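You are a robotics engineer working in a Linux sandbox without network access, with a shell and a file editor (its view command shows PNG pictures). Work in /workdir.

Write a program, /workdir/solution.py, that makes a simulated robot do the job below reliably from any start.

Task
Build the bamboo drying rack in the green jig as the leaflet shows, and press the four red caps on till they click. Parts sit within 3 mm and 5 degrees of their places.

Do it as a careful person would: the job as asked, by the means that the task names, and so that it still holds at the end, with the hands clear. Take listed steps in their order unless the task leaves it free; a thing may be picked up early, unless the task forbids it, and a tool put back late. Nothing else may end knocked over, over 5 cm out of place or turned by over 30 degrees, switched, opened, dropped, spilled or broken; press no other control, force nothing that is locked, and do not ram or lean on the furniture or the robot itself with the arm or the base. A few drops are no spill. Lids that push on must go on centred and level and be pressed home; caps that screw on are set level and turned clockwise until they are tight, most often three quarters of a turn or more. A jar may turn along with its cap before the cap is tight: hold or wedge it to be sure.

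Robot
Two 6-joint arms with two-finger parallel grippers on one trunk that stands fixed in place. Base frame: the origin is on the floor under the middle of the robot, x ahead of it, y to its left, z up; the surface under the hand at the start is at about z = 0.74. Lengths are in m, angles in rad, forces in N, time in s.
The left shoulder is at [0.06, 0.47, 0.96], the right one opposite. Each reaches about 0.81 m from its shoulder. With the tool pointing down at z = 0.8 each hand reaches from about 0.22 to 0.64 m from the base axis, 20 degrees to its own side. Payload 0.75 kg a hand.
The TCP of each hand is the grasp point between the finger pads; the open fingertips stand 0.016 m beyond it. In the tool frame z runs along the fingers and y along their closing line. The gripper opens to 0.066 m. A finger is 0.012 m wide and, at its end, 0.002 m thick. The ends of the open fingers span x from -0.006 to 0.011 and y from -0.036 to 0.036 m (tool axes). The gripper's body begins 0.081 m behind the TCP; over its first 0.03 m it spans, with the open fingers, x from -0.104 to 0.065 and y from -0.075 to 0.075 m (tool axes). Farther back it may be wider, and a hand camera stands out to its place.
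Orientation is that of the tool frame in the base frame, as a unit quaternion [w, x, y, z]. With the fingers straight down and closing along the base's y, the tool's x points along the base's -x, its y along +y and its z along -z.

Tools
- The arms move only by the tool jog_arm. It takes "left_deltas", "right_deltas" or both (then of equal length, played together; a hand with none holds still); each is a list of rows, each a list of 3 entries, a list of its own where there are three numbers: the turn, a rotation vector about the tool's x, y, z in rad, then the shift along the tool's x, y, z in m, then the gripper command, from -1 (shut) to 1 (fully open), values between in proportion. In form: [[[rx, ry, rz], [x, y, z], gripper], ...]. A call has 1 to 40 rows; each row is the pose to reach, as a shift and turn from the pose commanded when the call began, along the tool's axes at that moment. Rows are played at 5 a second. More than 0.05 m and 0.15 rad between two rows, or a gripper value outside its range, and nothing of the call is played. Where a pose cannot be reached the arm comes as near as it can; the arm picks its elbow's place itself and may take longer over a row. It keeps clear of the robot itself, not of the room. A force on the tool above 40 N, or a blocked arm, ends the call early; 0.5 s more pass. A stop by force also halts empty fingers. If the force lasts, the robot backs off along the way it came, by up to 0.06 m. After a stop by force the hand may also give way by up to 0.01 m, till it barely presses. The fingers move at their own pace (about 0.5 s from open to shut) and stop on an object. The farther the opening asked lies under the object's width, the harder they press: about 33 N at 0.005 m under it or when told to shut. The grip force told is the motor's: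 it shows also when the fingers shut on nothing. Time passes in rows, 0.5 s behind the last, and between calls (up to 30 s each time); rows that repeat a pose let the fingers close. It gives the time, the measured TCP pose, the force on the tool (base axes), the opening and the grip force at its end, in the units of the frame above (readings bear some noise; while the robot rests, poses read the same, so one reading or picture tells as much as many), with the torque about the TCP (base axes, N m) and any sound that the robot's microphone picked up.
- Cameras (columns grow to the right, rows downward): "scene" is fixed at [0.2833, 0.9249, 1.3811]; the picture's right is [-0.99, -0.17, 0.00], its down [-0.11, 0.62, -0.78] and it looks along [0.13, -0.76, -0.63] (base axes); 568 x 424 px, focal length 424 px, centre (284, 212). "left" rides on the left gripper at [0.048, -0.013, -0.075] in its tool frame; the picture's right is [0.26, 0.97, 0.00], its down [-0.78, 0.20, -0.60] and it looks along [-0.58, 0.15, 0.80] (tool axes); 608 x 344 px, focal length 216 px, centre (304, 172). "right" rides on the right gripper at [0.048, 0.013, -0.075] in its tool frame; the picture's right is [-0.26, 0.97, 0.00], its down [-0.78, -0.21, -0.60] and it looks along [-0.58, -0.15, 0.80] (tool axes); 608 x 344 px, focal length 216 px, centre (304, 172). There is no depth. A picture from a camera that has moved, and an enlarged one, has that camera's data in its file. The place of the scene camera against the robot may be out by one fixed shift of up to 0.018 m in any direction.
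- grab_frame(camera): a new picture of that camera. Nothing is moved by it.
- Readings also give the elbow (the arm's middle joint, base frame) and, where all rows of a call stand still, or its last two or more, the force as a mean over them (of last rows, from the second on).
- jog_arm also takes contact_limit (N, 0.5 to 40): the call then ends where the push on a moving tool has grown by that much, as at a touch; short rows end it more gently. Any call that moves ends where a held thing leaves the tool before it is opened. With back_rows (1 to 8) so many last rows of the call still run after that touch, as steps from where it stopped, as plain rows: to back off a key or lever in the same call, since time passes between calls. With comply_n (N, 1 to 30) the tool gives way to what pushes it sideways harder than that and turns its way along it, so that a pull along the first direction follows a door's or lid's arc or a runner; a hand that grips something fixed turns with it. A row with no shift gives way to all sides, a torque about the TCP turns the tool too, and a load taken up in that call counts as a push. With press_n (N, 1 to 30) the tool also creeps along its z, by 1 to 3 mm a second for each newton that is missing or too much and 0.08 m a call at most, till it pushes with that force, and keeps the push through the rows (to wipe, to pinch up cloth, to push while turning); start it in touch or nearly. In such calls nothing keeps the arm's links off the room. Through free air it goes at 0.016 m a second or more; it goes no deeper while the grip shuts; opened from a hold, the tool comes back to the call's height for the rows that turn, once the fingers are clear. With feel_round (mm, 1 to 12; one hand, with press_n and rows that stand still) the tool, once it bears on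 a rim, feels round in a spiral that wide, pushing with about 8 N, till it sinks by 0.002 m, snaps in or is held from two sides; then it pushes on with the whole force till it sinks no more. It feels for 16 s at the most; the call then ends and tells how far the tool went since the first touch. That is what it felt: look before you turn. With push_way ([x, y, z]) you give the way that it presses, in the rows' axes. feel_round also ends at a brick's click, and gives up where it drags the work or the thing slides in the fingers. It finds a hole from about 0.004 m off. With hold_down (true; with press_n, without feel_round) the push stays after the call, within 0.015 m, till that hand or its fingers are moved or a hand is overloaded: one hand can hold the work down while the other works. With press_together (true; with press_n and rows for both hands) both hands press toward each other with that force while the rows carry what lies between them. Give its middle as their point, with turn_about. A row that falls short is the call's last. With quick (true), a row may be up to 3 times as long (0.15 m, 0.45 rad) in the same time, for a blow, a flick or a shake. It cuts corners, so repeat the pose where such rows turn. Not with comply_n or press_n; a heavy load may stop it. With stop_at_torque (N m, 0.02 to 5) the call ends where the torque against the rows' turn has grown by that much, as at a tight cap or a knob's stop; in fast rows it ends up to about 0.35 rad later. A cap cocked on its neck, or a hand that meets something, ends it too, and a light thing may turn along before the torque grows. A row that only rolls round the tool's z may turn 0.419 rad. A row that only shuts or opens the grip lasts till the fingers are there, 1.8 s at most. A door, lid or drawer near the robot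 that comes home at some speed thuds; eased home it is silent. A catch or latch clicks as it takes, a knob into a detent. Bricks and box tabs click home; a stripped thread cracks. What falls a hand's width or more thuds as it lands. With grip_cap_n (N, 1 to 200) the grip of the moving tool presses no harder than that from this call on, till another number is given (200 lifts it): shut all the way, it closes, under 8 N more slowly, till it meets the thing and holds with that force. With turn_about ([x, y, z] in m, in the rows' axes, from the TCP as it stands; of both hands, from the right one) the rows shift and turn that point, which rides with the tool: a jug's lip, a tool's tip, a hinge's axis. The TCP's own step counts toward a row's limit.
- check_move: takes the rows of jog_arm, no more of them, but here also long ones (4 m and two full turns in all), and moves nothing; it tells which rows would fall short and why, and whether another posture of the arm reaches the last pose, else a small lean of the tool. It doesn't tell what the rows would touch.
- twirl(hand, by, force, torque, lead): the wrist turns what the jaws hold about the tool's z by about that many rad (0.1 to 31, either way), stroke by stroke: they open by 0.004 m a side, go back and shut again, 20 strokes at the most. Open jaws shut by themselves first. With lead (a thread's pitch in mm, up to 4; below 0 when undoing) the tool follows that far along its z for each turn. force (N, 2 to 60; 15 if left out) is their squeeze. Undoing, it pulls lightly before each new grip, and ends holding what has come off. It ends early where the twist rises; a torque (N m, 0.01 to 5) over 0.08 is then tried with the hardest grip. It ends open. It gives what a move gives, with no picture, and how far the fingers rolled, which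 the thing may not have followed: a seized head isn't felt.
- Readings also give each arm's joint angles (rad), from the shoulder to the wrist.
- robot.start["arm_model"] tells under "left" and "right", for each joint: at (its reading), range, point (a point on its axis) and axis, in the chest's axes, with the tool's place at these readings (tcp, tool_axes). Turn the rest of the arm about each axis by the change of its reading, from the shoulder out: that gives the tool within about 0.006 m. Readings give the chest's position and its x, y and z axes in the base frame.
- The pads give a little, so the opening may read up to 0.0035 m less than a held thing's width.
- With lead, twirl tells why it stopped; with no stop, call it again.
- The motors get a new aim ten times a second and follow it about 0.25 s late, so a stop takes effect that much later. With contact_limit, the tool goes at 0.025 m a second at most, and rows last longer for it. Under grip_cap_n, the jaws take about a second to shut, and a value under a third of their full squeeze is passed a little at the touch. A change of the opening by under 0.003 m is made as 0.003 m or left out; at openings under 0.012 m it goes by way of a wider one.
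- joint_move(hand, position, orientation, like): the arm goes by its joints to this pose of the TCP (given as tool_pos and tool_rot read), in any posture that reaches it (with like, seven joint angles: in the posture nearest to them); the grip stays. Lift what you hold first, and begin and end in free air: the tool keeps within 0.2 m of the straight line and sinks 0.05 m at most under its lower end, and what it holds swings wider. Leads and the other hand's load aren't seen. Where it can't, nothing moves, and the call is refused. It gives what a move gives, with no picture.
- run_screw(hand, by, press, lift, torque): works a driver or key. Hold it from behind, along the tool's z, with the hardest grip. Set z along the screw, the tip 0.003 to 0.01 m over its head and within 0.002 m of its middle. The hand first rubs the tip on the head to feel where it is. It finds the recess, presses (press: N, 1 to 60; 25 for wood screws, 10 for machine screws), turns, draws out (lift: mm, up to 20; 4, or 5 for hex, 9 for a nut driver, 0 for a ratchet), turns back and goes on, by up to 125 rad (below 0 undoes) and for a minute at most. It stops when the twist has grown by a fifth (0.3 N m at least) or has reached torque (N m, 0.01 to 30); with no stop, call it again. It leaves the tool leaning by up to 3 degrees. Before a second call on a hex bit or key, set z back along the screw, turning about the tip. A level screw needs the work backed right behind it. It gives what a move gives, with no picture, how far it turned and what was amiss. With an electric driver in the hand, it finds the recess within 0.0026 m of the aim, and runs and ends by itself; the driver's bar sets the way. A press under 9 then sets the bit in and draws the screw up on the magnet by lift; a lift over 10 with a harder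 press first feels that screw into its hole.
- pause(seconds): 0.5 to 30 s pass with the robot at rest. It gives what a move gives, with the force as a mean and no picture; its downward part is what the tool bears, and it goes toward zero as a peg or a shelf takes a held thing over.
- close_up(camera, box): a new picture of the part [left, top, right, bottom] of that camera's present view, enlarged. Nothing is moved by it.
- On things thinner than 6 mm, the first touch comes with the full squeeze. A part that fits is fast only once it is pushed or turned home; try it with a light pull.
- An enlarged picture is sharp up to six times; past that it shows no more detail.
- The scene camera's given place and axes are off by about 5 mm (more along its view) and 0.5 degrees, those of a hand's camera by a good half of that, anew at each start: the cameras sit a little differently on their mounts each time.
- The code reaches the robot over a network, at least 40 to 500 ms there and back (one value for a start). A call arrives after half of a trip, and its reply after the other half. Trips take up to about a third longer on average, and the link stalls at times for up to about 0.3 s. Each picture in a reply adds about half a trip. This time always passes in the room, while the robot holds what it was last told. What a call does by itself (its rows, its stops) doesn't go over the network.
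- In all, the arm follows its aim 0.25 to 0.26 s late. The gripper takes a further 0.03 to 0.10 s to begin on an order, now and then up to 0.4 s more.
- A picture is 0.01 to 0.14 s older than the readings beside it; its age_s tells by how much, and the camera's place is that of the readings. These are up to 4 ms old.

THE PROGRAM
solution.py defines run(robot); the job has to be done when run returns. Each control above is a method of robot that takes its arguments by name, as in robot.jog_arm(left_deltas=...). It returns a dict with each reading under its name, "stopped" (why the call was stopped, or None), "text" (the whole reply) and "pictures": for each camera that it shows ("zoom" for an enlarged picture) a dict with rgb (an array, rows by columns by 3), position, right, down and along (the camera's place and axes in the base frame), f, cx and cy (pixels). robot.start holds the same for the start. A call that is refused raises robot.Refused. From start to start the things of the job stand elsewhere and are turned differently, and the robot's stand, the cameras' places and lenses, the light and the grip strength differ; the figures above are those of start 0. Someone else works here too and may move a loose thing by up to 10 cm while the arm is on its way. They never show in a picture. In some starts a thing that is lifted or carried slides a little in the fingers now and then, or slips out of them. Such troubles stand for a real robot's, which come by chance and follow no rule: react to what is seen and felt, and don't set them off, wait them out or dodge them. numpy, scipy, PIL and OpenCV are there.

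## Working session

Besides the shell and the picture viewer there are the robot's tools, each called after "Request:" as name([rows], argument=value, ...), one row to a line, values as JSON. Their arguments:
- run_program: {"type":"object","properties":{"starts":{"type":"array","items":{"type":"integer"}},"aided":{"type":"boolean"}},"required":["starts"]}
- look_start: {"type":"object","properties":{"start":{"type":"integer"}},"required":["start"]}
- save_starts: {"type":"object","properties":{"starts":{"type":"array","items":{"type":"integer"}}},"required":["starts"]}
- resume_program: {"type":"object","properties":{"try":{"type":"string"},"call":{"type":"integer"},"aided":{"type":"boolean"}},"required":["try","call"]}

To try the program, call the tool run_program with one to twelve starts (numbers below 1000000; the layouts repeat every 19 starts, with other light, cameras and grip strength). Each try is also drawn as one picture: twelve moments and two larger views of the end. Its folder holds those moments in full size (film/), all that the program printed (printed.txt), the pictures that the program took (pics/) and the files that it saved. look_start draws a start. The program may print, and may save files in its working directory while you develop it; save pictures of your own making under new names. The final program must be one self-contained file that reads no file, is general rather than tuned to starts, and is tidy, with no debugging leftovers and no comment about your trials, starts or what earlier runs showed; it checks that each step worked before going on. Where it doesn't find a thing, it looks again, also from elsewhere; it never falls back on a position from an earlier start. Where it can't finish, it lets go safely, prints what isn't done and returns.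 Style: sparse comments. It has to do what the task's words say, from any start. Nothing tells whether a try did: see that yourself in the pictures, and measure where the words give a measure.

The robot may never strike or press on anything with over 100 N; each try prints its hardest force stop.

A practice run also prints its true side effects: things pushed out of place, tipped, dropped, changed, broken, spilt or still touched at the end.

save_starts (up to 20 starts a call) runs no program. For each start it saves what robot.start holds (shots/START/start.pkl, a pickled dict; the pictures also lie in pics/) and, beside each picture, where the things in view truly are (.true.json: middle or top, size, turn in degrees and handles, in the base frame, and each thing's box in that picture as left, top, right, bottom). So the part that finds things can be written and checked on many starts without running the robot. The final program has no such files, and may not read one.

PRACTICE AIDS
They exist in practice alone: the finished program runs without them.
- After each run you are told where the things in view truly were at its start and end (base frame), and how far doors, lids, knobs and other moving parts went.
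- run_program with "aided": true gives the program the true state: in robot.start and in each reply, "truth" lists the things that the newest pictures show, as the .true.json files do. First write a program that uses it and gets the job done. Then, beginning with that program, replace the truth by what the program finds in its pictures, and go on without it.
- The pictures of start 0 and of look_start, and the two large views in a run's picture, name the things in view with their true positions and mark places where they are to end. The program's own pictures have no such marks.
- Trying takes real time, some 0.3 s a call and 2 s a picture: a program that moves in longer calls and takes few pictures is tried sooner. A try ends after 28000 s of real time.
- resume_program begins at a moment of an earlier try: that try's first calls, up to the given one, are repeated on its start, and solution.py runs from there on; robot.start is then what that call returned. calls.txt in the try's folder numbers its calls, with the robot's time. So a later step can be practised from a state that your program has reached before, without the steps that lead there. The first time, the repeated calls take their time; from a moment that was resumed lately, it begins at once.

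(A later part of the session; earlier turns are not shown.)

```bash
cd /workdir; cat dev/src/i_build.py
```

```text
# ---------------------------------------------------------------- handling

# How far above its seat a part first meets what guides it in, and how far from its middle those guides are.
ENTRY = {"foot": 0.006, "rail": 0.036, "slat": 0.008, "cover": 0.02, "cap": 0.012}
GUIDE_X = {"rail": HOLE_X, "slat": DOWEL_X, "cover": HOLE_X, "cap": 0.0}
RUN_UP = 0.018
SWINGS = np.array([1, 1, -1, -1, 1, 1, -1, -1, 0]) * 1.2 * DEG
# A foot goes in with one corner first: that corner's x, y and z in mm, roll and pitch in degrees, push and weight in N.
SLIDE = [(-2.5, -2.5, 1.5, 12, 2.3, 0, 0), (1.5, 1.5, 0, 12, 2.3, 0, 1.5), (1.5, 1.5, 0, 12, 1, 3.5, 2.5),
         (1, 1.5, 0, 0, 0, 2.5, 5), (0, 0, 0, 0, 0, 0, 4)]
# How a part may lie off between the pads: held firmly, pivoted, slid, and held by a dowel or by its corners.
FIRM = np.array([1.2 * MM, 0.5 * MM, 1 * MM, 1.2 * DEG, 0.7 * DEG, 0.4 * DEG])
PIVOTED = np.array([1.2 * MM, 0.5 * MM, 1.2 * MM, 1.2 * DEG, 6 * DEG, 0.4 * DEG])
SLID = np.array([10 * MM, 0.6 * MM, 4 * MM, 2 * DEG, 4 * DEG, 0.5 * DEG])
ASKEW = np.array([5 * MM, 5 * MM, 4 * MM, 12 * DEG, 6 * DEG, 4 * DEG])
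CAP_HELD = [np.array([2.5 * MM, 0.4 * MM, 2.5 * MM, DEG, pitch * DEG, 0.4 * DEG]) for pitch in (0.7, 15)]
COCKED = np.cos(8 * DEG)
SEARCH = np.array([(0, 0), (1, 1), (-1, -1), (0, 0), (1, -1), (-1, 1)]) * MM


def clicked(arm):
    return "snap" in arm.heard or "click" in arm.heard


def pinched(part, held, gap):
    """The pose in the hand, centred between the pads and squared up to them."""
    x, _, z = apply(inv(held), [0, 0, 0.011])
    if part.kind == "cap" or part.kind == "foot" and gap < 0.015:
        pinch, closing = [round(x / DOWEL_X) * DOWEL_X, 0, z], held[1, :3] * [1, 1, 0]
    else:
        pinch, closing = [x, 0, part.shape.height / 2], held[1, :3] * [0, 1, abs(held[1, 2]) > 0.15]
    R = rot(np.cross(held[:3, :3] @ unit(closing), [0, 1, 0])) @ held[:3, :3]
    return pose(R, apply(held, pinch) * [1, 0, 1] - R @ pinch)


class Builder(Planner):
    """Takes, carries and seats the parts."""

    def __init__(self, robot):
        super().__init__(robot)
        self.held = None
        self.origin = None
        self.search = cycle(SEARCH)
        self.play = 1.2 * MM

    def target(self, kind, seat):
        """The seat, moved to suit the parts under it as they really lie."""
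        T = self.jig @ seat
        if kind == "foot":
            return T
        if kind == "slat":
            guides = [apply(rail.T, [k * NOTCH_PITCH, 0, 0.008]) for rail in self.placed("rail") for k in range(-2, 3)]
        else:
            guides = [apply(foot.T, [x, 0, 0.05]) for foot in self.placed("foot") for x in (-DOWEL_X, DOWEL_X)]
        local = apply(inv(T), guides)
        if kind == "cap":
            return T @ shift(*local[norm(local[:, :2], axis=1).argmin(), :2])
        a, b = sorted(local[np.abs(local[:, 1]) < 0.02, :2].tolist())
        x, y = np.mean([a, b], axis=0)
        return T @ pose(rz(np.arctan2(b[1] - a[1], b[0] - a[0])), (x / 2 if kind == "slat" else x, y, 0))

    def lower(self, arm, goal, entry=0.0, within=None):
        """Steers down to the entry above the goal, and lingers there until it is within so much sideways.

        Ends at a touch; returns the height that is left."""
        free, lingered, asked, last = 0.8 + 1.2 / norm(arm.tool[:2, 3] - arm.shoulder[:2]), 0, 0.0, None
        for _ in range(60):
            tool = arm.tool
            miss, turn = goal[:3, 3] - tool[:3, 3], rotvec(goal[:3, :3] @ tool[:3, :3].T)
            left = -miss[2]
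            trace("lower", arm, miss, turn, free)
            if asked and last[0] - left > 0.7 * asked:
                free = max(free, min(arm.force[2], free + 0.7))
                arm.note_trail(last[1])
            elif arm.force[2] > free + (6 if last is None else 2.5):
                break
            aligned = within is None or lingered > 6 or norm(miss[:2]) + 0.07 * abs(turn[2]) < within
            if left < entry + 0.5 * MM or within and aligned and left < entry + 3 * MM:
                break
            asked, last = min(np.clip((left - entry) / 3, 1.5 * MM, 6 * MM), left + 0.3 * MM), (left, arm.q)
            if not aligned and left < entry + 4 * MM:
                asked, lingered = 0, lingered + 1
            asked += np.clip(-arm.lag, 0, 4 * MM)
            arm.nudge(np.r_[0.6 * miss[:2], -asked], 0.6 * turn * (norm(turn) > 0.23 * DEG))
        return left

    def sink(self, arm, goal):
        """Goes straight down until it bears on something; returns the height that is left above the goal."""
        firm, last = 4 + 1.2 / norm(arm.tool[:2, 3] - arm.shoulder[:2]), np.inf
        for _ in range(20):
            left = arm.tool[2, 3] - goal[2, 3]
            trace("lower", arm, goal[:3, 3] - arm.tool[:3, 3], np.zeros(3), firm)
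            if left < 0 or arm.force[2] > firm + 6 * (last - left > 1.5 * MM):
                break
            arm.nudge([0, 0, -np.clip(left / 2, 3 * MM, 6 * MM)])
            last = left
        return left

    def slide(self, arm, goal):
        """Steers sideways to the goal."""
        way = unit((goal - arm.tool)[:3, 3] * [1, 1, 0])
        arm.take_up(way)
        for _ in range(12):
            miss = (goal - arm.tool)[:3, 3] * [1, 1, 0]
            trace("lower", arm, goal[:3, 3] - arm.tool[:3, 3], np.zeros(3), 1)
            if miss @ way < 0.3 * MM:
                break
            arm.nudge(0.5 * miss + 0.2 * MM * way)

    def draw_out(self, arm, goal):
        """Steers straight up to the goal, turning evenly on the way."""
        if norm((goal - arm.tool)[:2, 3]) > 1.5 * MM:
            self.slide(arm, goal)
        arm.take_up((0, 0, 1))
        for _ in range(30):
            miss = goal[:3, 3] - arm.tool[:3, 3]
            trace("lower", arm, miss, np.zeros(3), 0)
            if miss[2] < 0:
                break
            turn = rotvec(goal[:3, :3] @ arm.tool[:3, :3].T)
            arm.nudge(np.r_[0.6 * miss[:2], 3 * MM], turn * min(0.5, 4 * MM / miss[2]))

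    def stir(self, arm, part, rim, held):
        """Bears lightly on the rim and circles wider and wider. Tells whether both ends dropped in, and the hold."""
        arm.nudge([0, 0, (rim - arm.tool @ held)[2, 3] - MM], rows=2)
        start, push = arm.command, arm.yielding(np.array([0, 0, -2.5]))
        out = unit((start[:3, 3] - arm.shoulder) * [1, 1, 0])
        axes = np.array([5 * MM * out, np.cross([0, 0, 9 * MM], out)])
        level = (rim @ inv(held))[2, 3]
        for lap in range(7):
            path = []
            for i, swing in enumerate(SWINGS * (part.kind != "cap")):
                t = lap + (i + 1) / len(SWINGS)
                step = min(t / 5, 1) * np.array([np.cos(np.pi * t), np.sin(np.pi * t)]) @ axes
                path.append(moved(start, min(t, 1) * push + np.r_[step[:2], -0.5 * MM * t, 0, 0, swing]))
            arm.play(path)
            trace("peck", part.kind, "stirred", arm.tool[2, 3] - level)
            if arm.tool[2, 3] < level - 3.5 * MM:
                held = self.in_hand(arm, part, arm.picture())
                T = inv(rim) @ arm.tool @ held
                tilt = GUIDE_X[part.kind] * abs(T[2, 0])
                trace("peck", part.kind, "high end", T[2, 3] + tilt)
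                if part.kind == "cap" and T[2, 2] < COCKED or tilt > 6 * MM and T[2, 3] + tilt > -2 * MM:
                    break
                if T[2, 3] + tilt < -2 * MM:
                    return True, held
        return False, held

    def check_hold(self, arm):
        if arm.gap < 0.003:
            raise Trouble(f"the {arm.hand} hand is empty")

    def check_place(self, arm, part):
        """Makes sure, from close by, that the part still lies where it was measured, and refines that."""
        view, shape, round_part = arm.picture(), part.shape, part.kind == "cap"
        others = nearby(self.things(part), part.T)
        spread = as_it_lies(np.array([0.0025 if round_part else 0.001, 0.0025, 0.001, 0.02, 0.005, 0.01]), part.T)
        fit = Fit(shape, part.T, [view], spread, others, (5, 3, 1.5))
        colours = resemblance([view], crest(shape, fit.T), shape.material, (shape, fit.T), [])[1]
        colour, bare = colours[shape.material], colours[TABLE]
        if part.kind == "foot":
            colour, bare = max(colour, resemblance([view], shape.pegs, DOWEL, (shape, fit.T), [])[1][DOWEL], 0.3), 0
        off = (apply(fit.T, shape.core) - apply(part.T, shape.core)) * [1, 1, 0]
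        gone = fit.share + colour < 0.75 or bare > 0.12 and fit.share < 0.88
        trace("pregrasp", part, fit, bare, colour)
        if not round_part:
            off -= np.outer(off @ part.T[:3, 0], part.T[:3, 0])
            slid = slid_along(view, shape, fit, others)
            if slid is not fit:
                gone, part.T = True, slid.T
        if gone or norm(off, axis=1).max() > 0.006:
            raise Trouble(f"a {part.kind} has been moved")
        part.T = shift(*off.mean(0)) @ part.T

    def rise(self, arm):
        arm.take_up((0, 0, 1))
        arm.move(shift(z=0.03) @ arm.tool, arm.raised(arm.tool, self.clear_height), pace=0.02)

    def bring(self, arm, goal):
        """Carries what the hand holds to the goal, well above the dowels; a foot held by its dowel hangs low."""
        self.travel(arm, goal, self.clear_height + (0.055 if 0.003 < arm.gap < 0.015 else 0.015))

    def grasp(self, part, way):
        arm = way.arm
        self.take_over(arm)
        self.failed.append(as_gripped(part) @ way.grip)
        for arm.opening in (way.opening, 2 * part.shape.bounds[1, 1] + 0.007):
            self.travel(arm, shift(z=0.03 + part.shape.height / 2) @ as_gripped(part) @ way.grip, self.clear_height)
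            self.check_place(arm, part)
            if self.lower(arm, as_gripped(part) @ way.grip) < 0.004:
                break
        else:
            raise Trouble(f"the fingers did not get round a {part.kind}")
        self.check_place(arm, part)
        arm.set_fingers(0)
        self.check_hold(arm)
        self.held, self.origin = pinched(part, inv(arm.tool) @ part.T, arm.gap), None
        trace("picked", arm, part, self.held)
        self.failed[-1] = way.end @ way.grip

    def pick(self, part, way):
        self.grasp(part, way)
        self.origin = way.arm.tool
        self.rise(way.arm)

    def in_hand(self, arm, part, view):
        """Measures how the part lies between the fingers."""
        self.check_hold(arm)
        tool = view.tool()
        turn = pose(rz(np.arctan2(-self.held[1, 0], self.held[1, 1]) * (part.kind == "cap")))
        guess, others = tool @ self.held @ turn, nearby(self.things(part), tool)
        askew = part.kind != "cap" and (arm.gap < 0.015 or abs(self.held[1, 2]) > 0.15)
        pivot = apply(inv(guess) @ tool, [0, 0, 0.011])
        fit = firm = Fit(part.shape, guess, [view], FIRM, others, (4, 2, 1), pivot=pivot)
        trace("in_hand", "in_hand", fit, guess)
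        for spread, x, gain in ((ASKEW if askew else PIVOTED, 0, 0.05), *((SLID, x, 0.2) for x in (0, -0.008, 0.008))):
            if fit.share + gain > 0.98:
                break
            loose = Fit(part.shape, guess, [view], spread, others, (12, 8, 4, 2, 1), guess @ shift(x), pivot=pivot)
            trace("in_hand", "   try %.0f" % (spread[0] * 1e3), loose, guess)
            if loose.share > fit.share + gain and loose.support > fit.support + 4:
                fit = loose
                trace("in_hand", "LOOSE %.0f" % (spread[0] * 1e3), fit, guess)
        if fit.share < 0.35:
            raise Trouble(f"a {part.kind} has shifted in the hand")
        T = fit.T
        if part.kind == "cap":
            T = self.cap_in_hand(arm, shift(*apply(T, pivot) - apply(guess, pivot)) @ guess, pivot)
        held = inv(tool) @ T @ inv(turn)
        if fit is not firm or part.kind == "cap":
            self.held = pinched(part, held, arm.gap)
        return held

    def cap_in_hand(self, arm, guess, pivot):
        """Only an enlarged picture tells how near the camera a cap is, and whether it has turned between the pads."""
        cap = SHAPES["cap"]
        view = self.frame(arm, apply(guess, np.vstack([circle(0, 0.0095, z)[0] for z in (0, cap.height)])), 10)
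        straight, turned = (Fit(cap, guess, [view], spread, reaches=(4, 2, 1), pivot=pivot) for spread in CAP_HELD)
        trace("in_hand", "   cap", straight, guess)
        trace("in_hand", "   cap turned", turned, guess)
        fit = turned if (inv(guess) @ turned.T)[2, 2] < COCKED else straight
        return fit.T if fit.share > 0.6 else guess

    def let_go(self, arm, opening):
        self.failed.pop()
        arm.set_fingers(opening)
        self.rise(arm)

    def lay_down(self, part, way):
        arm = way.arm
        self.bring(arm, shift(z=0.07) @ way.end @ way.grip)
        held = self.in_hand(arm, part, arm.picture())
        flat = rolled(held, part.shape, -roll_of(way.end @ way.grip @ held)) if part.kind in THIN else held
        goal = way.end @ inv(flat)
        arm.move(shift(z=0.03) @ goal, pace=0.02)
        self.lower(arm, goal, 0.003)
        self.sink(arm, shift(z=-0.014) @ goal)
        part.T = arm.tool @ flat
        part.T[2, 3] = part.T[2, 3] if part.kind in THIN else way.end[2, 3]
        arm.take_up()
        self.let_go(arm, way.opening)

    def topple(self, part, way):
        """Sets a part that has tipped over on an edge, past its balance, and draws the fingers away."""
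        arm, goal = way.arm, way.end @ toppling(part, way.turns) @ way.grip
        self.bring(arm, shift(z=0.05) @ goal)
        self.check_hold(arm)
        self.lower(arm, goal, 0.003)
        self.sink(arm, shift(z=-0.002) @ goal)
        arm.take_up()
        arm.set_fingers(arm.gap + 0.008)
        arm.move(arm.tool @ shift(z=-0.025), pace=0.005)
        self.let_go(arm, arm.opening)
        part.T = lying(way.end, part.shape, quarters(part.T) - way.turns)

    def sight(self, arm, part):
        """One picture tells how the part lies in the hand and by how much its seat lies off."""
        view = arm.picture()
        held = self.in_hand(arm, part, view)
        off = self.anchor(view, part, held=[(part.shape, view.tool() @ held)])
        trace("anchor", off, self.jig, part, view.tool() @ held)
        return held, off

    def tipped(self, end, held, signs):
        corner = signs * [SHAPES["foot"].length / 2, HALF_WIDTH, 0]
        return [end @ shift(*corner + signs * at * MM) @ pose(ry(signs[0] * pitch * DEG) @ rx(-signs[1] * roll * DEG))
                @ shift(*-corner) @ inv(held) for *at, roll, pitch, _, _ in SLIDE]

    def bear(self, arm, T, force):
        """Brings the tool toward T, pushing with that force."""
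        arm.glide(arm.motor_pose(T, force)[0], (0.25, 0.5, 0.75, 1, 1))

    def slide_in(self, arm, part, end, held):
        """Sets one corner of a foot into the pocket, slides it up to the walls and lays it flat."""
        corners = [np.array([1 if inv(held)[0, 3] > 0 else -1, side, 1]) for side in (-1, 1)]
        corner = min(corners, key=lambda signs: arm.effort(self.tipped(end, held, signs)[0]))
        arm.move(shift(z=0.006 + RUN_UP) @ self.tipped(end, held, corner)[0], pace=0.015)
        held, off = self.sight(arm, part)
        path = self.tipped(off @ end, held, corner)
        self.lower(arm, path[0])
        self.origin = None
        toward = unit((path[1] - path[0])[:3, 3] * [1, 1, 0])
        for T, (*_, push, weight) in zip(path[1:], SLIDE[1:]):
            self.bear(arm, T, push * toward - [0, 0, weight])
            trace("slide", arm, T)
        return inv(off) @ arm.tool @ held

    def press(self, arm, goal):
        """Pushes straight down, harder and harder, till the cap clicks."""
        for push in (9, 13, 17, 22, 27, 32, 0):
            push *= not clicked(arm) and arm.tool[2, 3] > goal[2, 3] - 3 * MM
            self.bear(arm, shift(z=arm.tool[2, 3] - goal[2, 3]) @ goal, [0, 0, -push])
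            trace("press", arm, goal)
            if not push:
                return clicked(arm)

    def insert(self, arm, part, end, held):
        """Lowers the part into its seat; where it stays on the rim, lifts it and tries again."""
        kind, entry, origin = part.kind, ENTRY[part.kind], self.origin
        arm.heard = ""
        for aside in (np.zeros(2), next(self.search), next(self.search)):
            above = shift(z=entry + RUN_UP) @ end @ inv(held)
            arm.move(shift(z=0.02) @ above, above, pace=0.01)
            held, off = self.sight(arm, part)
            seat = off @ end
            aside = aside - 0.4 * MM * unit(arm.tool[:2, 3] - arm.shoulder[:2])
            self.lower(arm, shift(*aside) @ seat @ inv(held), entry + 0.5 * MM, MM)
            self.origin = None
            entered, held = self.stir(arm, part, shift(z=entry) @ seat, held)
            goal = shift(z=2 * MM * (kind == "cover")) @ seat @ inv(held)
            if entered:
                arm.take_up((0, 0, -1))
                left = self.lower(arm, goal, 1 * MM)
                if left > 2 * MM:
                    left = self.sink(arm, goal)
                trace("peck", kind, "in", left)
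                if kind == "cap":
                    held = self.in_hand(arm, part, arm.picture())
                entered = left < min(entry - 4 * MM, 8 * MM) and (kind != "cap" or (arm.tool @ held)[2, 2] > COCKED)
            if entered or clicked(arm):
                if kind == "cap":
                    self.press(arm, goal)
                return inv(off) @ arm.tool @ held
            self.draw_out(arm, shift(z=entry + 2 * MM) @ arm.tool if kind == "cap" else shift(z=entry + 6 * MM) @ goal)
            self.origin = origin
        raise Trouble(f"a {kind} did not go in")

    def centre(self, arm, part, end):
        """Slides a slat along its notches to the middle."""
        held = inv(arm.tool) @ part.T
        for left in range(4, -1, -1):
            arm.take_up()
            miss = (end - arm.tool @ held)[:3, 3] @ end[:3, 0]
            trace("lower", arm, miss * end[:3, 0], np.zeros(3), 2)
            if not left or abs(miss) < 0.7 * MM:
                break
            self.slide(arm, shift(*miss * end[:3, 0]) @ arm.tool)
        return arm.tool @ held

    def fit_in(self, part, way, seat):
        arm = way.arm
        self.bring(arm, shift(z=ENTRY[part.kind] + 0.05) @ way.end @ inv(self.held))
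        held = self.in_hand(arm, part, arm.picture())
        part.T = (self.slide_in if part.kind == "foot" else self.insert)(arm, part, way.end, held)
        if part.kind == "cap" and clicked(arm):
            part.seat = seat
        if part.kind == "slat":
            part.T = self.centre(arm, part, way.end)
        else:
            arm.take_up()
        trace("seated", arm, part, way.end)
        self.let_go(arm, min(way.opening, 0.04))

    def press_home(self, arm, target):
        """Presses with the shut fingertips on a cap that stands on its dowel; tells whether it is home."""
        tools = target @ shift(z=0.013) @ grips("cap")[0]
        goal = tools[(grips("cap")[1] + arm.effort(tools)).argmin()]
        self.take_over(arm)
        arm.opening, arm.heard = 0, ""
        self.travel(arm, shift(z=0.03) @ goal, self.clear_height)
        self.lower(arm, goal)
        home = self.press(arm, goal) or abs(arm.tool[2, 3] - goal[2, 3]) < 2.5 * MM
        self.rise(arm)
        return home

    def sits(self, part, seat, lengthwise=3.5 * MM):
        T = inv(self.jig @ seat) @ part.T
        x, y, z = np.abs(T[:3, 3])
        half = part.shape.length / 2
        highest = T[2, 3] + half * abs(T[2, 0]) + HALF_WIDTH * abs(T[2, 1])
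        return x < lengthwise and max(y + half * abs(T[1, 0]), z, highest) < 3.5 * MM

    def refine(self, part, guess, views):
        """Fits a part that is known to lie flat in its seat."""
        spread = np.array([(3 if part.kind == "slat" else 0.7) * MM, 0.7 * MM, 0.2 * MM, 0.002, 0.001, 0.004])
        others = nearby(self.things(part), guess)
        part.T = Fit(part.shape, guess, views, spread, others, (2, 1), part.T, 0.2 * MM).T

    def judge(self, part, seat, views):
        """Measures a part that lies at the seat; it counts as placed if it sits there."""
        left_at, part.seat = part.T, None
        part.T = target = min(variants(part.kind, self.target(part.kind, seat)), key=lambda T: norm(T - left_at))
        self.measure(part, views, left_at, slack=0.35 * MM)
        if self.sits(part, seat):
            self.refine(part, target, views)
            if part.kind != "slat" or abs((inv(target) @ part.T)[0, 3]) < self.play:
                part.seat = seat
        trace("verify", self, part, seat)

    def follow_guides(self, views):
        """Feet and rails have some play, so they are measured again."""
        for part in self.placed("foot") + self.placed("rail"):
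            self.refine(part, part.T, views)

    def verify(self, arm, part, seat):
        views = self.views_of(arm, part)
        for view in views:
            self.anchor(view, part)
        self.judge(part, seat, views)
        if part.placed and part.kind in ("rail", "slat", "cover"):
            self.follow_guides(views)

    def review(self):
        """Looks the rack over; a slat or a top part that has left its seat counts as loose again."""
        placed = [part for kind in SHAPES for part in self.placed(kind)]
        if not placed:
            return
        arm, views = self.nearest_arm(self.jig[:3, 3]), []
        for side in (-1, 1):
            half = [(x, side * y, 0.03) for x in np.linspace(-0.1, 0.1, 6) for y in np.linspace(0, 0.135, 4)]
            views += self.look_twice(arm, apply(self.jig, half), -side * self.jig[:3, 1], 0.22)
        for view in views:
            self.anchor(view, *placed)
        self.follow_guides(views)
        kind = placed[-1].kind if self.open_seats() else "slat"
        for part in self.placed(kind) if kind != "cap" else ():
            with suppress(Trouble):
                self.judge(part, part.seat, views)

    def choose(self, kind, target):
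        for wide in (None, False, True):
            if wide is not None:
                self.survey(wide, [(kind, target)])
            if self.loose(kind):
                parts = [part for part in self.loose(kind) if overlap(target, part.T, kind)] or self.loose(kind)
                ways = [(self.direct(part, target), part) for part in parts]
                return min(ways, key=lambda w: w[0].cost if w[0] else 100 + norm(w[1].middle - target[:3, 3]))
        raise Missing(f"no {kind} was found")

    def step(self, kind, seat):
        """Brings one part a step nearer to the seat."""
        target = self.target(kind, seat)
        way, part = self.choose(kind, target)
        arm = way.arm if way else self.nearest_arm(part.middle)
        if kind != "cap" and norm(part.T[:3, 3] - target[:3, 3]) < 0.005:
            self.verify(arm, part, seat)
        else:
            self.measure(part, self.views_of(arm, part, heading(part.T @ way.grip) + np.pi if way else None))
        if kind == "cap" and norm(part.T[:2, 3] - target[:2, 3]) < 0.008 and self.press_home(arm, target):
            part.T, part.seat = target, seat
        if part.placed:
            return
        way = self.direct(part, target, self.grip_costs(part))
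        trace("way", part, way, "direct")
        if way and kind == "slat" and self.sits(part, seat, 0.012):
            self.grasp(part, way)
            part.T = self.centre(way.arm, part, way.end)
            self.let_go(way.arm, min(way.opening, 0.04))
        elif kind == "slat" and self.placed("cover"):
            raise Missing("a slat is out of place under the covers")
        elif way:
            self.dead_ends.clear()
            self.pick(part, way)
            self.fit_in(part, way, seat)
        else:
            self.pass_on(part, target)
        if way and kind != "cap":
            self.verify(way.arm, part, seat)

    def pass_on(self, part, target):
        if abs(roll_of(part.T)) < 12 * DEG:
            self.dead_ends.append(part.T)
        way = self.detour(part, target, self.grip_costs(part))
        trace("way", part, way, "relay")
        if way is None:
            raise Trouble(f"a {part.kind} is out of reach")
        self.pick(part, way)
        (self.topple if quarters(part.T) else self.lay_down)(part, way)

    def fetch_ahead(self):
        """Brings near those caps that the rack would put out of reach."""
        for part in self.loose("cap"):
            if self.carry(part, part.T, variants("cap", part.T), later=True):
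                continue
            try:
                self.measure(part, self.views_of(self.nearest_arm(part.middle), part))
                self.pass_on(part, self.jig @ SEATS[-1][1])
            except Trouble as trouble:
                print(f"Trouble: {trouble}.")
                self.free_hands()

    def free_hands(self):
        """Puts back what is still held, unless it has entered its seat; opens both hands and raises them."""
        for arm in self.arms.values():
            for attempt in range(4):
                try:
                    if arm.opening == 0 and arm.gap > 0.003 and self.origin is not None and attempt < 2:
                        self.bring(arm, shift(z=0.04) @ self.origin)
                        self.lower(arm, self.origin)
                    if arm.opening == 0:
                        arm.set_fingers(0.04)
                    if arm.tool[2, 3] < self.clear_height - 0.02:
                        arm.nudge([0, 0, self.clear_height - arm.command[2, 3]], rows=8)
                    break
                except Trouble as trouble:
                    print(f"Trouble: {trouble}.")

    def open_seats(self, count=None):
        return [(kind, seat) for kind, seat in SEATS[:count] if not any(part.seat is seat for part in self.parts)]

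    def fill(self, count):
        """Fills the first so many seats in their order."""
        tries, lost = Counter(), False
        while self.open_seats(count):
            kind, seat = self.open_seats(count)[0]
            tries[id(seat)] += 1
            if tries[id(seat)] > 12:
                raise Missing(f"a {kind} could not be seated")
            try:
                if lost:
                    self.free_hands()
                    self.review()
                    self.survey(expected=[(kind, self.jig @ seat)])
                lost = False
                self.step(*self.open_seats(count)[0])
            except Trouble as trouble:
                print(f"Trouble: {trouble}.")
                lost = True

    def persist(self, action):
        for _ in range(3):
            try:
                return action()
            except Trouble as trouble:
                print(f"Trouble: {trouble}.")
                self.free_hands()
        return action()

    def build(self):
        for action in (self.find_jig, self.calibrate, self.survey, self.fetch_ahead):
            self.persist(action)
        for count in (sum(kind in ("foot", "rail", "slat") for kind, _ in SEATS), len(SEATS)):
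            for self.play in np.array([1.3, 1.6, 1.9, 2.2]) * MM:
                self.fill(count)
                self.persist(self.review)
                if not self.open_seats(count):
                    break
        self.fill(len(SEATS))


def run(robot):
    builder = Builder(robot)
    try:
        builder.build()
    except (Trouble, Missing, ValueError) as trouble:
        print(f"Stopped: {trouble}.")
        builder.free_hands()
    for arm in builder.arms.values():
        with suppress(Trouble):
            builder.park(arm)
    left = [kind for kind, _ in builder.open_seats()]
    print(f"Not in place: {', '.join(left)}." if left else "The rack is built.")
```

```bash
cd /workdir; cat dev/src/g_bench.py; ls runs | tail -30; cat dev/tail.py
```

```text
LOOK_TURNS = [(yaw, lean) for yaw in np.arange(-12, 12) * np.pi / 12 for lean in np.arange(-0.3, 0.65, 0.15)]
LOOK_ROTATIONS = np.array([tool_turn(*turn) for turn in LOOK_TURNS])
LOOK_SIGHTS = unit(np.array([(x, y, 1) for x in (-0.15, -0.3, -0.5, -0.8) for y in (-0.4, 0, 0.4)]))


class Bench(Eyes):
    """Keeps track of the parts."""

    def __init__(self, robot):
        super().__init__(robot)
        self.parts = []
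        self.bearers = {}
        self.views = []
        self.missed = []

    @property
    def clear_height(self):
        return self.table + 0.125

    def things(self, *without):
        return [(JIG, self.jig)] + [(part.shape, part.T) for part in self.parts if part not in without]

    def placed(self, kind):
        return [part for part in self.parts if part.kind == kind and part.placed]

    def loose(self, kind):
        return [part for part in self.parts if part.kind == kind and not part.placed]

    def on_jig(self, T):
        return (np.abs(apply(inv(self.jig), T[:3, 3])) < JIG.bounds[1])[:2].all()

    def lookout(self, arm, points, side, distance, yaw, earlier):
        """The best tool pose to see the points from: about that far to that side, and away from the earlier views."""
        first, lens = self.robot.start["pictures"][arm.hand], arm.lens()
        centre, size = np.array([first["cx"], first["cy"]]), np.array(first["rgb"].shape[1::-1])
        free = unhidden(lens, OPEN, first["f"], centre, size)
        turn, sight, far = (a.ravel() for a in np.meshgrid(np.arange(len(LOOK_TURNS)), np.arange(len(LOOK_SIGHTS)),
                                                           [0.85, 1, 1.2, 1.5, 1.9]))
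        T = np.tile(np.eye(4), (len(turn), 1, 1))
        T[:, :3, :3] = R = LOOK_ROTATIONS[turn]
        back = -np.einsum("nij,nj->ni", R, LOOK_SIGHTS[sight])
        T[:, :3, 3] = p = points.mean(0) + back * distance * far[:, None] - R @ lens[:3, 3]
        effort = arm.effort(T)
        fine = np.isfinite(effort) & (p[:, 2] > self.table + 0.115) & (arm.side * p[:, 1] > -0.2)
        fine &= (p[:, 0] > 0.18) & (p[:, 0] < self.jig[0, 3] + 0.2)
        T, turn, back, far, effort = T[fine], turn[fine], back[fine], far[fine], effort[fine]
        X = apply(inv(lens), (points - T[:, None, :3, 3]) @ T[:, :3, :3])
        uv = (first["f"] * X[..., :2] / np.maximum(X[..., 2:], 1e-3) + centre).astype(int)
        inside = ((uv > 8) & (uv < size - 8)).all(-1)
        uv *= inside[..., None]
        shown = (inside & (free[uv[..., 1], uv[..., 0]] > 0)).mean(1)
        yaws, leans = np.array(LOOK_TURNS)[turn].T
        cost = 1.2 * np.log(far) + 2 * norm(back - unit(np.array(side)), axis=1) - 5 * shown + 0.1 * effort
        cost += 0.25 * np.abs(wrap(yaws - yaw)) + 0.2 * np.abs(leans)
        for view in earlier:
            cost += 3 * np.exp(-(norm(back - unit(view.T[:3, 3] - points.mean(0)), axis=1) / 0.3) ** 2)
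        for i in np.argsort(cost)[:200]:
            if arm.posture(T[i]) is not None:
                return T[i]
        raise Trouble("a place is out of sight")

    def look(self, arm, points, side=(0, 0, 1), distance=0.22, yaw=None, earlier=()):
        self.take_over(arm)
        goal = self.lookout(arm, points, side, distance, heading(arm.tool) + np.pi if yaw is None else yaw, earlier)
        arm.opening = OPEN
        self.travel(arm, goal, self.clear_height)
        return self.frame(arm, points, 22)

    def look_twice(self, arm, points, across, distance, yaw=None):
        first = self.look(arm, points, [0, 0, 1] - 0.35 * across, distance, yaw)
        return [first, self.look(arm, points, [0, 0, 1] + 0.35 * across, distance, yaw, [first])]

    def look_down(self, x, y, half, arm=None):
        arm = arm or self.arms["left" if y > 0 else "right"]
        steps = np.linspace(-half, half, 6)
        points = np.array([(x + dx, y + dy, self.table + 0.01) for dx in steps for dy in steps])
        return self.look(arm, points, distance=2.4 * half, yaw=0)

    def scan(self, wide):
        """Pictures of the whole table and their chart; places that the fingers hid are looked at again."""
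        x, y = self.jig[:2, 3]
        columns = np.array([0.56, 0.33, 0.11, -0.11, -0.33, -0.56] if wide else [0.44, 0.22, 0, -0.22, -0.44])
        rows = (-0.07, 0.08, 0.23) if wide else (-0.01, 0.2)
        views = [self.look_down(x + dx, y + dy, 0.14)
                 for i, dy in enumerate(columns) for dx in rows[::(-1) ** i]]
        chart = Chart((x - 0.24, y - 0.68), (0.64, 1.32), self.table + 0.014, 0.003)
        for view in views:
            chart.add(view)
        wanted = (np.abs(chart.points[..., :2] - [x + 0.09, y]) < [0.21, 0.52]).all(-1)
        for _ in range(4):
            blind = cv2.blur((wanted & (chart.weight < 0.05)).astype(np.float32), (15, 15))
            if blind.max() < 0.05:
                break
            spot = chart.points.reshape(-1, 3)[blind.argmax()]
            wanted &= norm(chart.points - spot, axis=-1) > 0.04
            with suppress(Trouble):
                views.append(self.look_down(*spot[:2], 0.08))
                chart.add(views[-1])
        return views, chart

    def misses(self, part):
        """How often a close look has found no such part at that place on the table."""
        return sum(kind == part.kind and overlap(T, part.T, kind) and not self.on_jig(T) for kind, T in self.missed)

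    def list_parts(self, kind, guesses, views, most_misses):
        """Adds the parts that the views bear out; those that lie tipped, or where none was found before, come last."""
        def suspicion(part):
            return abs(quarters(part.T)) + 2 * self.misses(part)

        wanted = COUNTS[kind] - len(self.placed(kind))
        for guess in guesses:
            if sum(not suspicion(part) for part in self.loose(kind)) == wanted:
                break
            known = self.placed(kind) + self.loose(kind)
            beyond = guess[0, 3] > self.jig[0, 3] + (0.24 if kind == "slat" else 0.38)
            if beyond or any(overlap(part.T, guess, kind) for part in known):
                continue
            T = confirm(kind, guess, views, self.things(), 1 * MM, (4 if kind in THIN else 1.5) * MM)
            if T is None or any(overlap(part.T, T, kind) for part in known) or self.misses(Part(kind, T)) > most_misses:
                continue
            if kind != "slat" or self.on_jig(T) or stands_out(views, SHAPES[kind], T, self.things()):
                self.parts.append(Part(kind, T))
        for part in sorted(self.loose(kind), key=suspicion)[wanted:]:
            self.parts.remove(part)

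    def survey(self, wide=False, expected=()):
        """Lists the loose parts anew."""
        views, chart = self.scan(wide)
        expected = list(expected) + [(part.kind, part.T) for part in self.parts if not part.placed]
        self.parts = [part for part in self.parts if part.placed]
        for kind, shape in SHAPES.items():
            guesses = [T for name, T in expected if name == kind]
            guesses += [settled(shape, T, self.things()) for T in candidates(chart, kind, self.table)]
            self.list_parts(kind, guesses, views, np.inf if wide else 1)
        for kind in THIN:
            level = [part.T for part in self.loose(kind) if (np.abs(part.T[2, :2]) < [0.03, 0.1]).all()]
            self.bearers.setdefault(kind, [T for T in level if T[2, 3] > self.table + 0.008])
        trace("survey", self, chart, views)

    def views_of(self, arm, part, yaw=None):
        shape = part.shape
        points = apply(part.T, np.vstack([shape.core, shape.pegs, shape.bounds, shape.bounds * [1, -1, 1]]))
        across = unit(np.cross([0, 0, 1], part.T[:3, 0]))
        if part.kind == "cap":
            points = part.middle + 0.025 * np.array([(1, 0, 0), (-1, 0, 0), (0, 1, 0), (0, -1, 0), (0, 0, 0)])
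        if part.kind == "cap" and quarters(part.T) % 2 == 0:
            across = unit(np.cross([0, 0, 1], part.middle - arm.shoulder))
        self.views = self.look_twice(arm, points, across, 0.2 if shape.length < 0.25 else 0.23, yaw)
        return self.views

    def measure(self, part, views, *guesses, slack=MM):
        for guess in (part.T, *guesses):
            T = confirm(part.kind, guess, views, self.things(part), slack, (1.5 if part.kind == "cap" else 4) * MM)
            if T is not None:
                part.T = T
                return
        self.missed.append((part.kind, part.T))
        raise Trouble(f"a {part.kind} is not where it was expected")

    def anchor(self, view, *without, held=()):
        """The small shift by which the jig and the rack lie off in this view; the view is corrected by it."""
        riders = [(part.shape, part.T) for part in self.parts if part.placed and part not in without]
        hiding = [(part.shape, part.T) for part in self.parts if not part.placed or part in without] + list(held)
        spread = np.r_[[1.5 * MM] * 3, [0.15 * DEG] * 3]
        fit = Fit(JIG, self.jig, [view], spread, nearby(hiding, self.jig), (4, 2, 1), riders=riders)
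        off = fit.T @ inv(self.jig)
        view.T = inv(off) @ view.T
        return off
041_start25
041_start31
041_start46
041_start52
042_start25
042_start60
042_start61
042_start62
043_start61
043_start65
043_start67
043_start71
043_start72
043_start75
044_start67
044_start76
044_start77
044_start78
044_start82
044_start86
044_start89
044_start93
045_start102
045_start104
045_start106
045_start107
045_start111
045_start86
045_start89
045_start98


import pickle, time, traceback, sys
np.set_printoptions(precision=1,suppress=True,linewidth=200)
DBG=dict(t=0,n=0,views=[],fits=[],stop=None)
JIG.name='jig'
for _k,_s in SHAPES.items(): _s.name=_k
def log(*a):
    DBG.setdefault('f',open('log.txt','a')).write('%6.1f #%d '%(DBG['t'],DBG['n'])+' '.join(str(x) for x in a)+'\n'); DBG['f'].flush()
def six(T):
    v=untwist(T); return '%s mm %s deg'%(v[:3]*1e3,v[3:]/DEG)
def where(T): return '%s yaw %.1f roll %.1f pitch %.1f'%(T[:3,3]*1e3,heading(T)/DEG,roll_of(T)/DEG,np.arcsin(T[2,0])/DEG)
KIND={'dowelled foot':'foot','notched rail':'rail','green cover strip':'cover','bamboo slat':'slat','dowel cap':'cap'}
def compare(what,part,T):
    if not DBG.get('truth'): return
    c=apply(T,[0,0,{'foot':.027}.get(part.kind,part.shape.height/2)])
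    DBG.setdefault('cmp',[]).append((DBG['n'],what,part.kind,c,heading(T),[(t['centre'],t['yaw']) for t in DBG['truth'] if KIND.get(t['name'])==part.kind]))
def trace(kind,*a):
    if kind=='view':
        a[0].n=DBG['n']; DBG['views'].append(a[0])
    elif kind=='fit':
        f=a[0]; f.id=len(DBG['fits'])
        DBG['fits'].append(dict(T=f.T,share=f.share,pieces=[(s.name,o) for s,o in a[1]],views=[(v.n,v.T,v.f,v.centre) for v in a[2]],matches=[m[1].astype(np.float32) for m in a[3]],errors=a[4]))
    elif kind=='jog':
        r=a[1]; DBG['t']=r['t']
        extra=[l for l in r['text'].splitlines() if not l.startswith(('left_','right_','chest','t:'))]
        if r['stopped'] or any('sound' in l or 'click' in l or 'thud' in l or 'hear' in l for l in extra): log('TEXT',r['stopped'],extra)
    elif kind in('played','short'):
        arm,r,path=a; DBG.setdefault('joints',[]).append((DBG['n'],arm.hand,arm.solve(arm.command,arm.q)[0],arm.q,arm.trail.copy(),arm.load(arm.q),arm.gap,sys._getframe(2).f_code.co_name+'/'+sys._getframe(3).f_code.co_name+'/'+sys._getframe(4).f_code.co_name,arm.tool)); d=untwist(inv(arm.command)@arm.fk(arm.q))
        if kind=='short' or (norm(d[:3])>0.03 and len(path)>3) or norm(d[3:])>0.08:
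            log('OFF',arm.hand,six(inv(arm.command)@arm.fk(arm.q)),'q',arm.q.round(2).tolist(),'rows',len(path),[l for l in r['text'].splitlines() if not l.startswith(('left_','right_','chest','t:'))])
            DBG.setdefault('paths',{})[DBG['n']]=path
    elif kind=='adjust':
        e,r=a
        if len(e.sightings)>19: log('adjust',len(e.sightings),'cost %.0f'%r.cost,where(e.jig),*[(x.cal[:6]/DEG) for x in e.arms.values()])
    elif kind=='confirm': log('confirm',a[0],'fit',a[1].id,where(a[1].T),'share %.2f shown %.2f colour %.2f'%(a[1].share,a[2],a[3]))
    elif kind=='spot': log('spot %.2f'%a[0],where(a[1]))
    elif kind=='slid':
        b=max([f for f in a[1] if f.support>a[0].support],key=lambda f:f.share,default=None)
        if b: log('slid %.2f/%d > %.2f/%d @%.0f fit %d'%(a[0].share,a[0].support,b.share,b.support,(inv(a[0].T)@b.T)[0,3]*1e3,b.id))
    elif kind=='hollow': log('  hollow %.0f %.0f'%a)
    elif kind=='survey': log('SURVEY',{k:len(a[0].loose(k)) for k in SHAPES})
    elif kind=='lower': log('  lower',a[1]*1e3,(a[2]/DEG).round(2).tolist(),'lag %.1f free %.1f'%(a[0].lag*1e3,a[3]),'F',a[0].force)
    elif kind=='wiggle': log('  wiggle',a[2]*1e3,six(inv(a[1])@a[0].tool),'lag %.1f'%(a[0].lag*1e3))
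    elif kind=='slide': log('  slide',(a[0].tool[:3,3]-a[1][:3,3])*1e3,rotvec(a[0].tool[:3,:3]@a[1][:3,:3].T)/DEG,'lag %.1f'%(a[0].lag*1e3),'F',a[0].force)
    elif kind=='seated': log('seated',a[1].kind,where(inv(a[2])@a[1].T),'lag %.1f'%(a[0].lag*1e3))
    elif kind=='peck': log('PECK',a[0],a[1],'left %.1f'%(a[2]*1e3))
    elif kind=='press': log('  press',(a[0].tool[:3,3]-a[1][:3,3])*1e3,'lag %.1f'%(a[0].lag*1e3),'F',a[0].force,'gap %.1f'%(a[0].gap*1e3),a[0].heard)
    elif kind=='pregrasp': log('pregrasp fit',a[1].id,six(inv(a[0].T)@a[1].T),'share %.2f shown %.2f colour %.2f'%(a[1].share,a[2],a[3]))
    elif kind=='picked': log('picked',a[1].kind,'gap %.1f'%(a[0].gap*1e3))
    elif kind=='in_hand': log(a[0],'fit',a[1].id,six(inv(a[2])@a[1].T),'share %.2f n %d'%(a[1].share,a[1].support))
    elif kind=='anchor':
        log('anchor',six(inv(a[1])@a[0]@a[1])); compare('sight',a[2],inv(a[0]@a[1])@a[3])
    elif kind=='verify':
        log('VERIFY',a[1].kind,a[1].placed,where(inv(a[0].jig@a[2])@a[1].T)); compare('verify',a[1],inv(a[0].jig)@a[1].T)
    elif kind=='way':
        w=a[1]
        if w: log('WAY',a[2],a[0].kind,where(a[0].T),w.arm.hand,'cost %.1f'%w.cost,'lean %.0f'%(np.arccos(-w.grip[2,2])/DEG),'at',w.grip[:3,3]*1e3,'open',w.opening,'->',where(w.end))
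_print=print
def print(*a):
    log('PRINT',*a); _print('%.0f'%DBG['t'],*a)
class Counting:
    def __init__(s,r): s.r=r; s.start=r.start; s.Refused=r.Refused
    def __getattr__(s,k):
        def f(**kw):
            DBG['n']+=1
            if DBG['n']>LIMIT: raise SystemExit
            r=getattr(s.r,k)(**kw)
            if r.get('truth'):
                DBG['truth']=r['truth']; DBG.setdefault('truths',{})[DBG['n']]=[(t['name'],t['centre'],t.get('yaw'),t.get('tilt')) for t in r['truth']]
            return r
        return f
LIMIT=2500
_run=run
def run(robot):
    t0=time.process_time()
    try: _run(Counting(robot))
    except SystemExit: _print('call limit')
    except Exception: _print(traceback.format_exc()[-900:])
    _print('cpu %.0f'%(time.process_time()-t0))
    pickle.dump(dict(joints=DBG.get('joints'),cmp=DBG.get('cmp'),truths=DBG.get('truths'),paths=DBG.get('paths'),fits=DBG['fits'],views={v.n:dict(f=v.f,centre=v.centre,T=v.T,gap=getattr(v,'gap',0),hand=v.arm.hand if v.arm else None,tint=v.arm.tint if v.arm else None,lens=v.arm.lens() if v.arm else None) for v in DBG['views']}),open('dbg.pkl','wb'))
```

```bash
cd /workdir; ls runs/045_start98; grep -n -i "snap\|click\|heard\|sound" runs/045_start98/calls.txt | head -20; grep -n "TEXT" runs/045_start98/log.txt | head -20; sed -n '1,3p' runs/045_start98/calls.txt; grep -n "^ *11[78][0-9]\b" runs/045_start98/calls.txt | cut -c1-200; awk '{n=substr($2,2)+0; if (n>=1160 && n<=1215) print}' runs/045_start98/log.txt | cut -c1-220
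```

```text
calls.txt
dbg.pkl
film
film.png
log.txt
pics
printed.txt
solution.py
254: 477.8 #329 TEXT stopped in row 7 (left hand): the held thing left the tool; the commanded pose is now the measured one ["left joints allow a turn about the tool's z of: [3.316, -2.618]", 'stopped in row 7 (left hand): the held thing left the tool; the commanded pose is now the measured one']
846:1549.0 #1044 TEXT None ["left joints allow a turn about the tool's z of: [2.967, -2.967]", 'heard: snap']
927:1662.4 #1135 TEXT None ["left joints allow a turn about the tool's z of: [2.793, -3.142]", 'heard: snap']
1127:1890.7 #1315 TEXT None ["left joints allow a turn about the tool's z of: [3.142, -2.793]", 'heard: pop']
1139:1921.2 #1331 TEXT None ["right joints allow a turn about the tool's z of: [2.967, -3.142]", 'heard: snap']
1190:1971.4 #1378 TEXT None ["right joints allow a turn about the tool's z of: [2.967, -2.967]", 'heard: snap']
1 2.8 s jog_arm
2 4.2 s jog_arm
3 4.3 s grab_frame
1170:1170 1706.0 s jog_arm
1171:1171 1706.8 s jog_arm
1172:1172 1707.8 s jog_arm
1173:1173 1710.2 s jog_arm
1174:1174 1710.3 s grab_frame
1175:1175 1710.5 s close_up
1176:1176 1711.8 s jog_arm
1177:1177 1712.6 s jog_arm
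1178:1178 1713.4 s jog_arm
1179:1179 1714.2 s jog_arm
1180:1180 1715.0 s jog_arm
1181:1181 1715.8 s jog_arm
1182:1182 1716.6 s jog_arm
1183:1183 1717.4 s jog_arm
1184:1184 1718.2 s jog_arm
1185:1185 1718.3 s grab_frame
1186:1186 1718.5 s close_up
1187:1187 1720.2 s jog_arm
1188:1188 1721.8 s jog_arm
1189:1189 1723.4 s jog_arm
1699.7 #1162 in_hand fit 777 [ 1.2  1.4 -0.3] mm [ 0.8 -0.1  0. ] deg share 1.00 n 25
1699.7 #1163    cap fit 778 [-0.8  0.3  0.7] mm [0.3 0.1 0. ] deg share 0.97 n 30
1699.7 #1163    cap turned fit 779 [-1.   0.4  0.7] mm [0.3 1.  0. ] deg share 1.00 n 31
1701.9 #1165 in_hand fit 780 [ 0.8  1.4 -0.7] mm [ 0.9 -0.1  0. ] deg share 1.00 n 23
1701.9 #1166    cap fit 781 [-0.8  0.4  0.6] mm [0.2 0.1 0. ] deg share 1.00 n 31
1701.9 #1166    cap turned fit 782 [-1.   0.4  0.6] mm [0.3 0.8 0. ] deg share 1.00 n 31
1701.9 #1166 anchor [-0.5  0.7  0.1] mm [-0.1 -0.1 -0. ] deg
1701.9 #1166   lower [ -1.   -1.  -34.2] [-0.46, -0.25, -0.04] lag 4.6 free 2.7 F [-0.2  1.9  2.7]
1703.6 #1167   lower [ -1.7   0.6 -27.3] [-0.16, 0.04, 0.2] lag 3.7 free 2.7 F [1.  1.  2.4]
1704.4 #1168   lower [ -1.4   1.6 -23.5] [0.23, -0.01, 0.07] lag 4.9 free 2.7 F [0.6 0.4 3.1]
1705.2 #1169   lower [ -1.5   1.8 -18.9] [0.21, 0.01, 0.08] lag 4.0 free 3.1 F [1.  0.4 2.7]
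1706.0 #1170   lower [  0.2   1.4 -14. ] [0.48, -0.31, 0.03] lag 1.2 free 3.1 F [-3.5 -3.5  1.7]
1706.8 #1171   lower [ -0.3   0.4 -14.2] [0.14, -0.09, 0.12] lag 1.4 free 3.1 F [-2.  -2.4  3. ]
1710.2 #1173 PECK cap stirred left -4.1
1710.2 #1174 in_hand fit 784 [ 0.5  1.5 -0.5] mm [ 1.  -0.1  0. ] deg share 1.00 n 21
1710.2 #1175    cap fit 785 [-0.6  0.3  0.5] mm [0.3 0.1 0. ] deg share 1.00 n 31
1710.2 #1175    cap turned fit 786 [-0.6  0.3  0.6] mm [0.3 0.5 0. ] deg share 1.00 n 31
1710.2 #1175 PECK cap high end left -4.0
1711.8 #1176   lower [ 0.2  0.3 -7.7] [-0.09, 0.03, 0.26] lag 2.1 free 2.7 F [-3.1 -1.6  2.1]
1712.6 #1177   lower [ 0.4  0.3 -5.6] [-0.05, -0.03, 0.27] lag 2.2 free 2.7 F [-2.3 -0.8  3.1]
1713.4 #1178   lower [ 0.5  0.3 -4.8] [-0.01, -0.02, 0.21] lag 2.9 free 3.1 F [-1.7 -1.9  3. ]
1714.2 #1179   lower [ 0.6  0.3 -3.3] [0.03, -0.01, 0.2] lag 3.0 free 3.1 F [-0.9 -0.9  2.4]
1715.0 #1180   lower [ 0.5  0.1 -2.1] [0.02, -0.01, 0.19] lag 3.3 free 3.1 F [-5.7 -5.8  4.6]
1715.8 #1181   lower [ 0.3 -0.2 -2.1] [-0.04, 0.07, 0.18] lag 4.7 free 3.8 F [-5.9 -7.1  5.5]
1716.6 #1182   lower [-0.2 -0.3 -2.1] [-0.13, 0.15, 0.17] lag 6.2 free 3.8 F [-2.7 -3.5  5.3]
1717.4 #1183   lower [-0.5 -1.2 -2.2] [-0.16, 0.16, -0.22] lag 7.7 free 3.8 F [-8.5 -9.8  7.8]
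1717.4 #1183   lower [-0.5 -1.2 -2.2] [0.0, 0.0, 0.0] lag 7.7 free 5.9 F [-8.5 -9.8  7.8]
1718.2 #1184   lower [-0.7 -1.5 -2. ] [0.0, 0.0, 0.0] lag 10.5 free 5.9 F [-7.9 -9.  10.6]
1718.2 #1184 PECK cap in left 2.0
1718.2 #1185 in_hand fit 787 [ 0.6  1.3 -0.5] mm [ 0.4 -0.   0. ] deg share 1.00 n 24
1718.2 #1186    cap fit 788 [-0.4  0.4  0.5] mm [ 0.5 -0.   0. ] deg share 0.88 n 28
1718.2 #1186    cap turned fit 789 [-0.4  0.4  0.5] mm [ 0.4 -0.2  0. ] deg share 0.88 n 28
1720.2 #1187   press [0.  0.1 0.8] lag 18.6 F [ 3.3  3.  10.6] gap 17.7 
1721.8 #1188 OFF right [-24.9  -1.2 -21.8] mm [-0.1 -4.2  0.3] deg q [0.84, 0.87, 1.09, -0.06, 0.79, 0.07] rows 5 ["right joints allow a turn about the tool's z of: [2.967, -3.142]"]
1721.8 #1188   press [ 0.  -0.6  1.1] lag 28.7 F [ 3.2  4.2 15.4] gap 17.7 
1723.4 #1189 OFF right [-31.2  -1.6 -28.7] mm [-0.3 -5.3  0.4] deg q [0.84, 0.87, 1.08, -0.05, 0.79, 0.07] rows 5 ["right joints allow a turn about the tool's z of: [2.967, -3.142]"]
1723.4 #1189   press [-0.3 -1.4  1.1] lag 36.8 F [ 1.5  3.  18. ] gap 17.7 
1725.0 #1190 OFF right [-39.1  -2.1 -37.8] mm [-0.2 -6.9  0.7] deg q [0.83, 0.87, 1.09, -0.05, 0.8, 0.07] rows 5 ["right joints allow a turn about the tool's z of: [2.967, -3.142]"]
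1725.0 #1190   press [-0.6 -2.1  0.9] lag 47.0 F [11.3 12.3 21.9] gap 17.7 
1726.7 #1191 OFF right [-45.1  -2.6 -46.3] mm [-0.4 -8.   1. ] deg q [0.83, 0.87, 1.09, -0.05, 0.81, 0.08] rows 5 ["right joints allow a turn about the tool's z of: [2.967, -3.142]"]
1726.7 #1191   press [-1.7 -3.9 -0.6] lag 55.8 F [ 7.4  8.6 22.2] gap 18.0 
1728.3 #1192 OFF right [-52.2  -2.7 -56. ] mm [-0.3 -9.6  0.6] deg q [0.83, 0.87, 1.09, -0.05, 0.81, 0.07] rows 5 ["right joints allow a turn about the tool's z of: [2.967, -3.142]"]
1728.3 #1192   press [-2.4 -4.5 -2.1] lag 65.7 F [ 8.7 11.2 31. ] gap 17.7 
1729.9 #1193   press [-1.1 -1.3 -2.6] lag -0.4 F [-6.1 -6.1  3. ] gap 17.7 
1731.1 #1194 seated cap [-1.6 -1.  -2.7] yaw -0.1 roll -0.3 pitch -1.0 lag -4.0
1743.2 #1201 confirm cap fit 790 [490.1  -2.2 793.5] yaw 29.1 roll 0.2 pitch -0.9 share 0.99 shown 1.00 colour 0.94
1743.2 #1201   hollow 232 230
1743.2 #1201   hollow 129 130
1748.5 #1202   lower [ -0.6  -2.2 -32.8] [-0.02, 0.15, -0.01] lag 2.8 free 2.7 F [-1.5 -0.5  2.7]
1749.3 #1203   lower [  0.2  -0.8 -27.3] [-0.04, 0.17, 0.01] lag 3.3 free 2.7 F [1.4 1.5 3. ]
1750.2 #1204   lower [ -0.7  -1.  -22.6] [-0.11, 0.25, 0.02] lag 4.6 free 3.0 F [1.  1.3 3.6]
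1751.0 #1205   lower [ -0.8  -0.1 -16.3] [-0.05, 0.01, -0.05] lag 4.3 free 3.6 F [-0.7  0.1  1.6]
1751.9 #1206   lower [ -0.5   0.5 -10.6] [0.04, -0.18, -0.01] lag 4.0 free 3.6 F [ 0.  -0.4  2.5]
1752.7 #1207   lower [-0.7  0.3 -7.6] [-0.02, -0.11, -0.02] lag 4.6 free 3.6 F [0.3 0.6 3.1]
1753.5 #1208   lower [-0.8  0.1 -5.1] [-0.08, -0.04, -0.03] lag 4.5 free 3.6 F [0.9 1.5 2.2]
1754.3 #1209   lower [-0.2  0.9 -2.8] [-0.01, -0.13, -0.02] lag 4.0 free 3.6 F [1.5 1.1 2.5]
1755.1 #1210   lower [-0.2  1.  -2.6] [-0.02, -0.12, 0.07] lag 5.3 free 3.6 F [-1.7 -2.   4.8]
1755.9 #1211   lower [-0.4  0.6 -2.8] [-0.13, -0.05, 0.03] lag 6.9 free 3.6 F [-1.3 -3.   5. ]
1756.8 #1212   lower [-0.7  0.3 -2.7] [-0.2, 0.01, 0.03] lag 8.3 free 3.6 F [-4.7 -5.2  7.2]
1758.4 #1213   press [ 0.6 -1.6  2.6] lag 19.8 F [2.6 2.9 9.9] gap 0.0 
1760.0 #1214 OFF right [-23.   -2.4 -22.3] mm [-0.1 -3.8  0.5] deg q [0.83, 0.85, 1.06, -0.04, 0.84, 0.07] rows 5 ["right joints allow a turn about the tool's z of: [2.967, -3.142]"]
1760.0 #1214   press [ 0.2 -2.5  2.5] lag 28.5 F [ 2.4  1.6 14.5] gap 0.0 
1761.6 #1215 OFF right [-29.5  -2.6 -29.6] mm [-0.1 -5.   0.6] deg q [0.83, 0.85, 1.06, -0.05, 0.84, 0.07] rows 5 ["right joints allow a turn about the tool's z of: [2.967, -3.142]"]
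1761.6 #1215   press [-0.1 -3.1  2.4] lag 37.0 F [ 5.9  5.6 18.4] gap 0.0 
```

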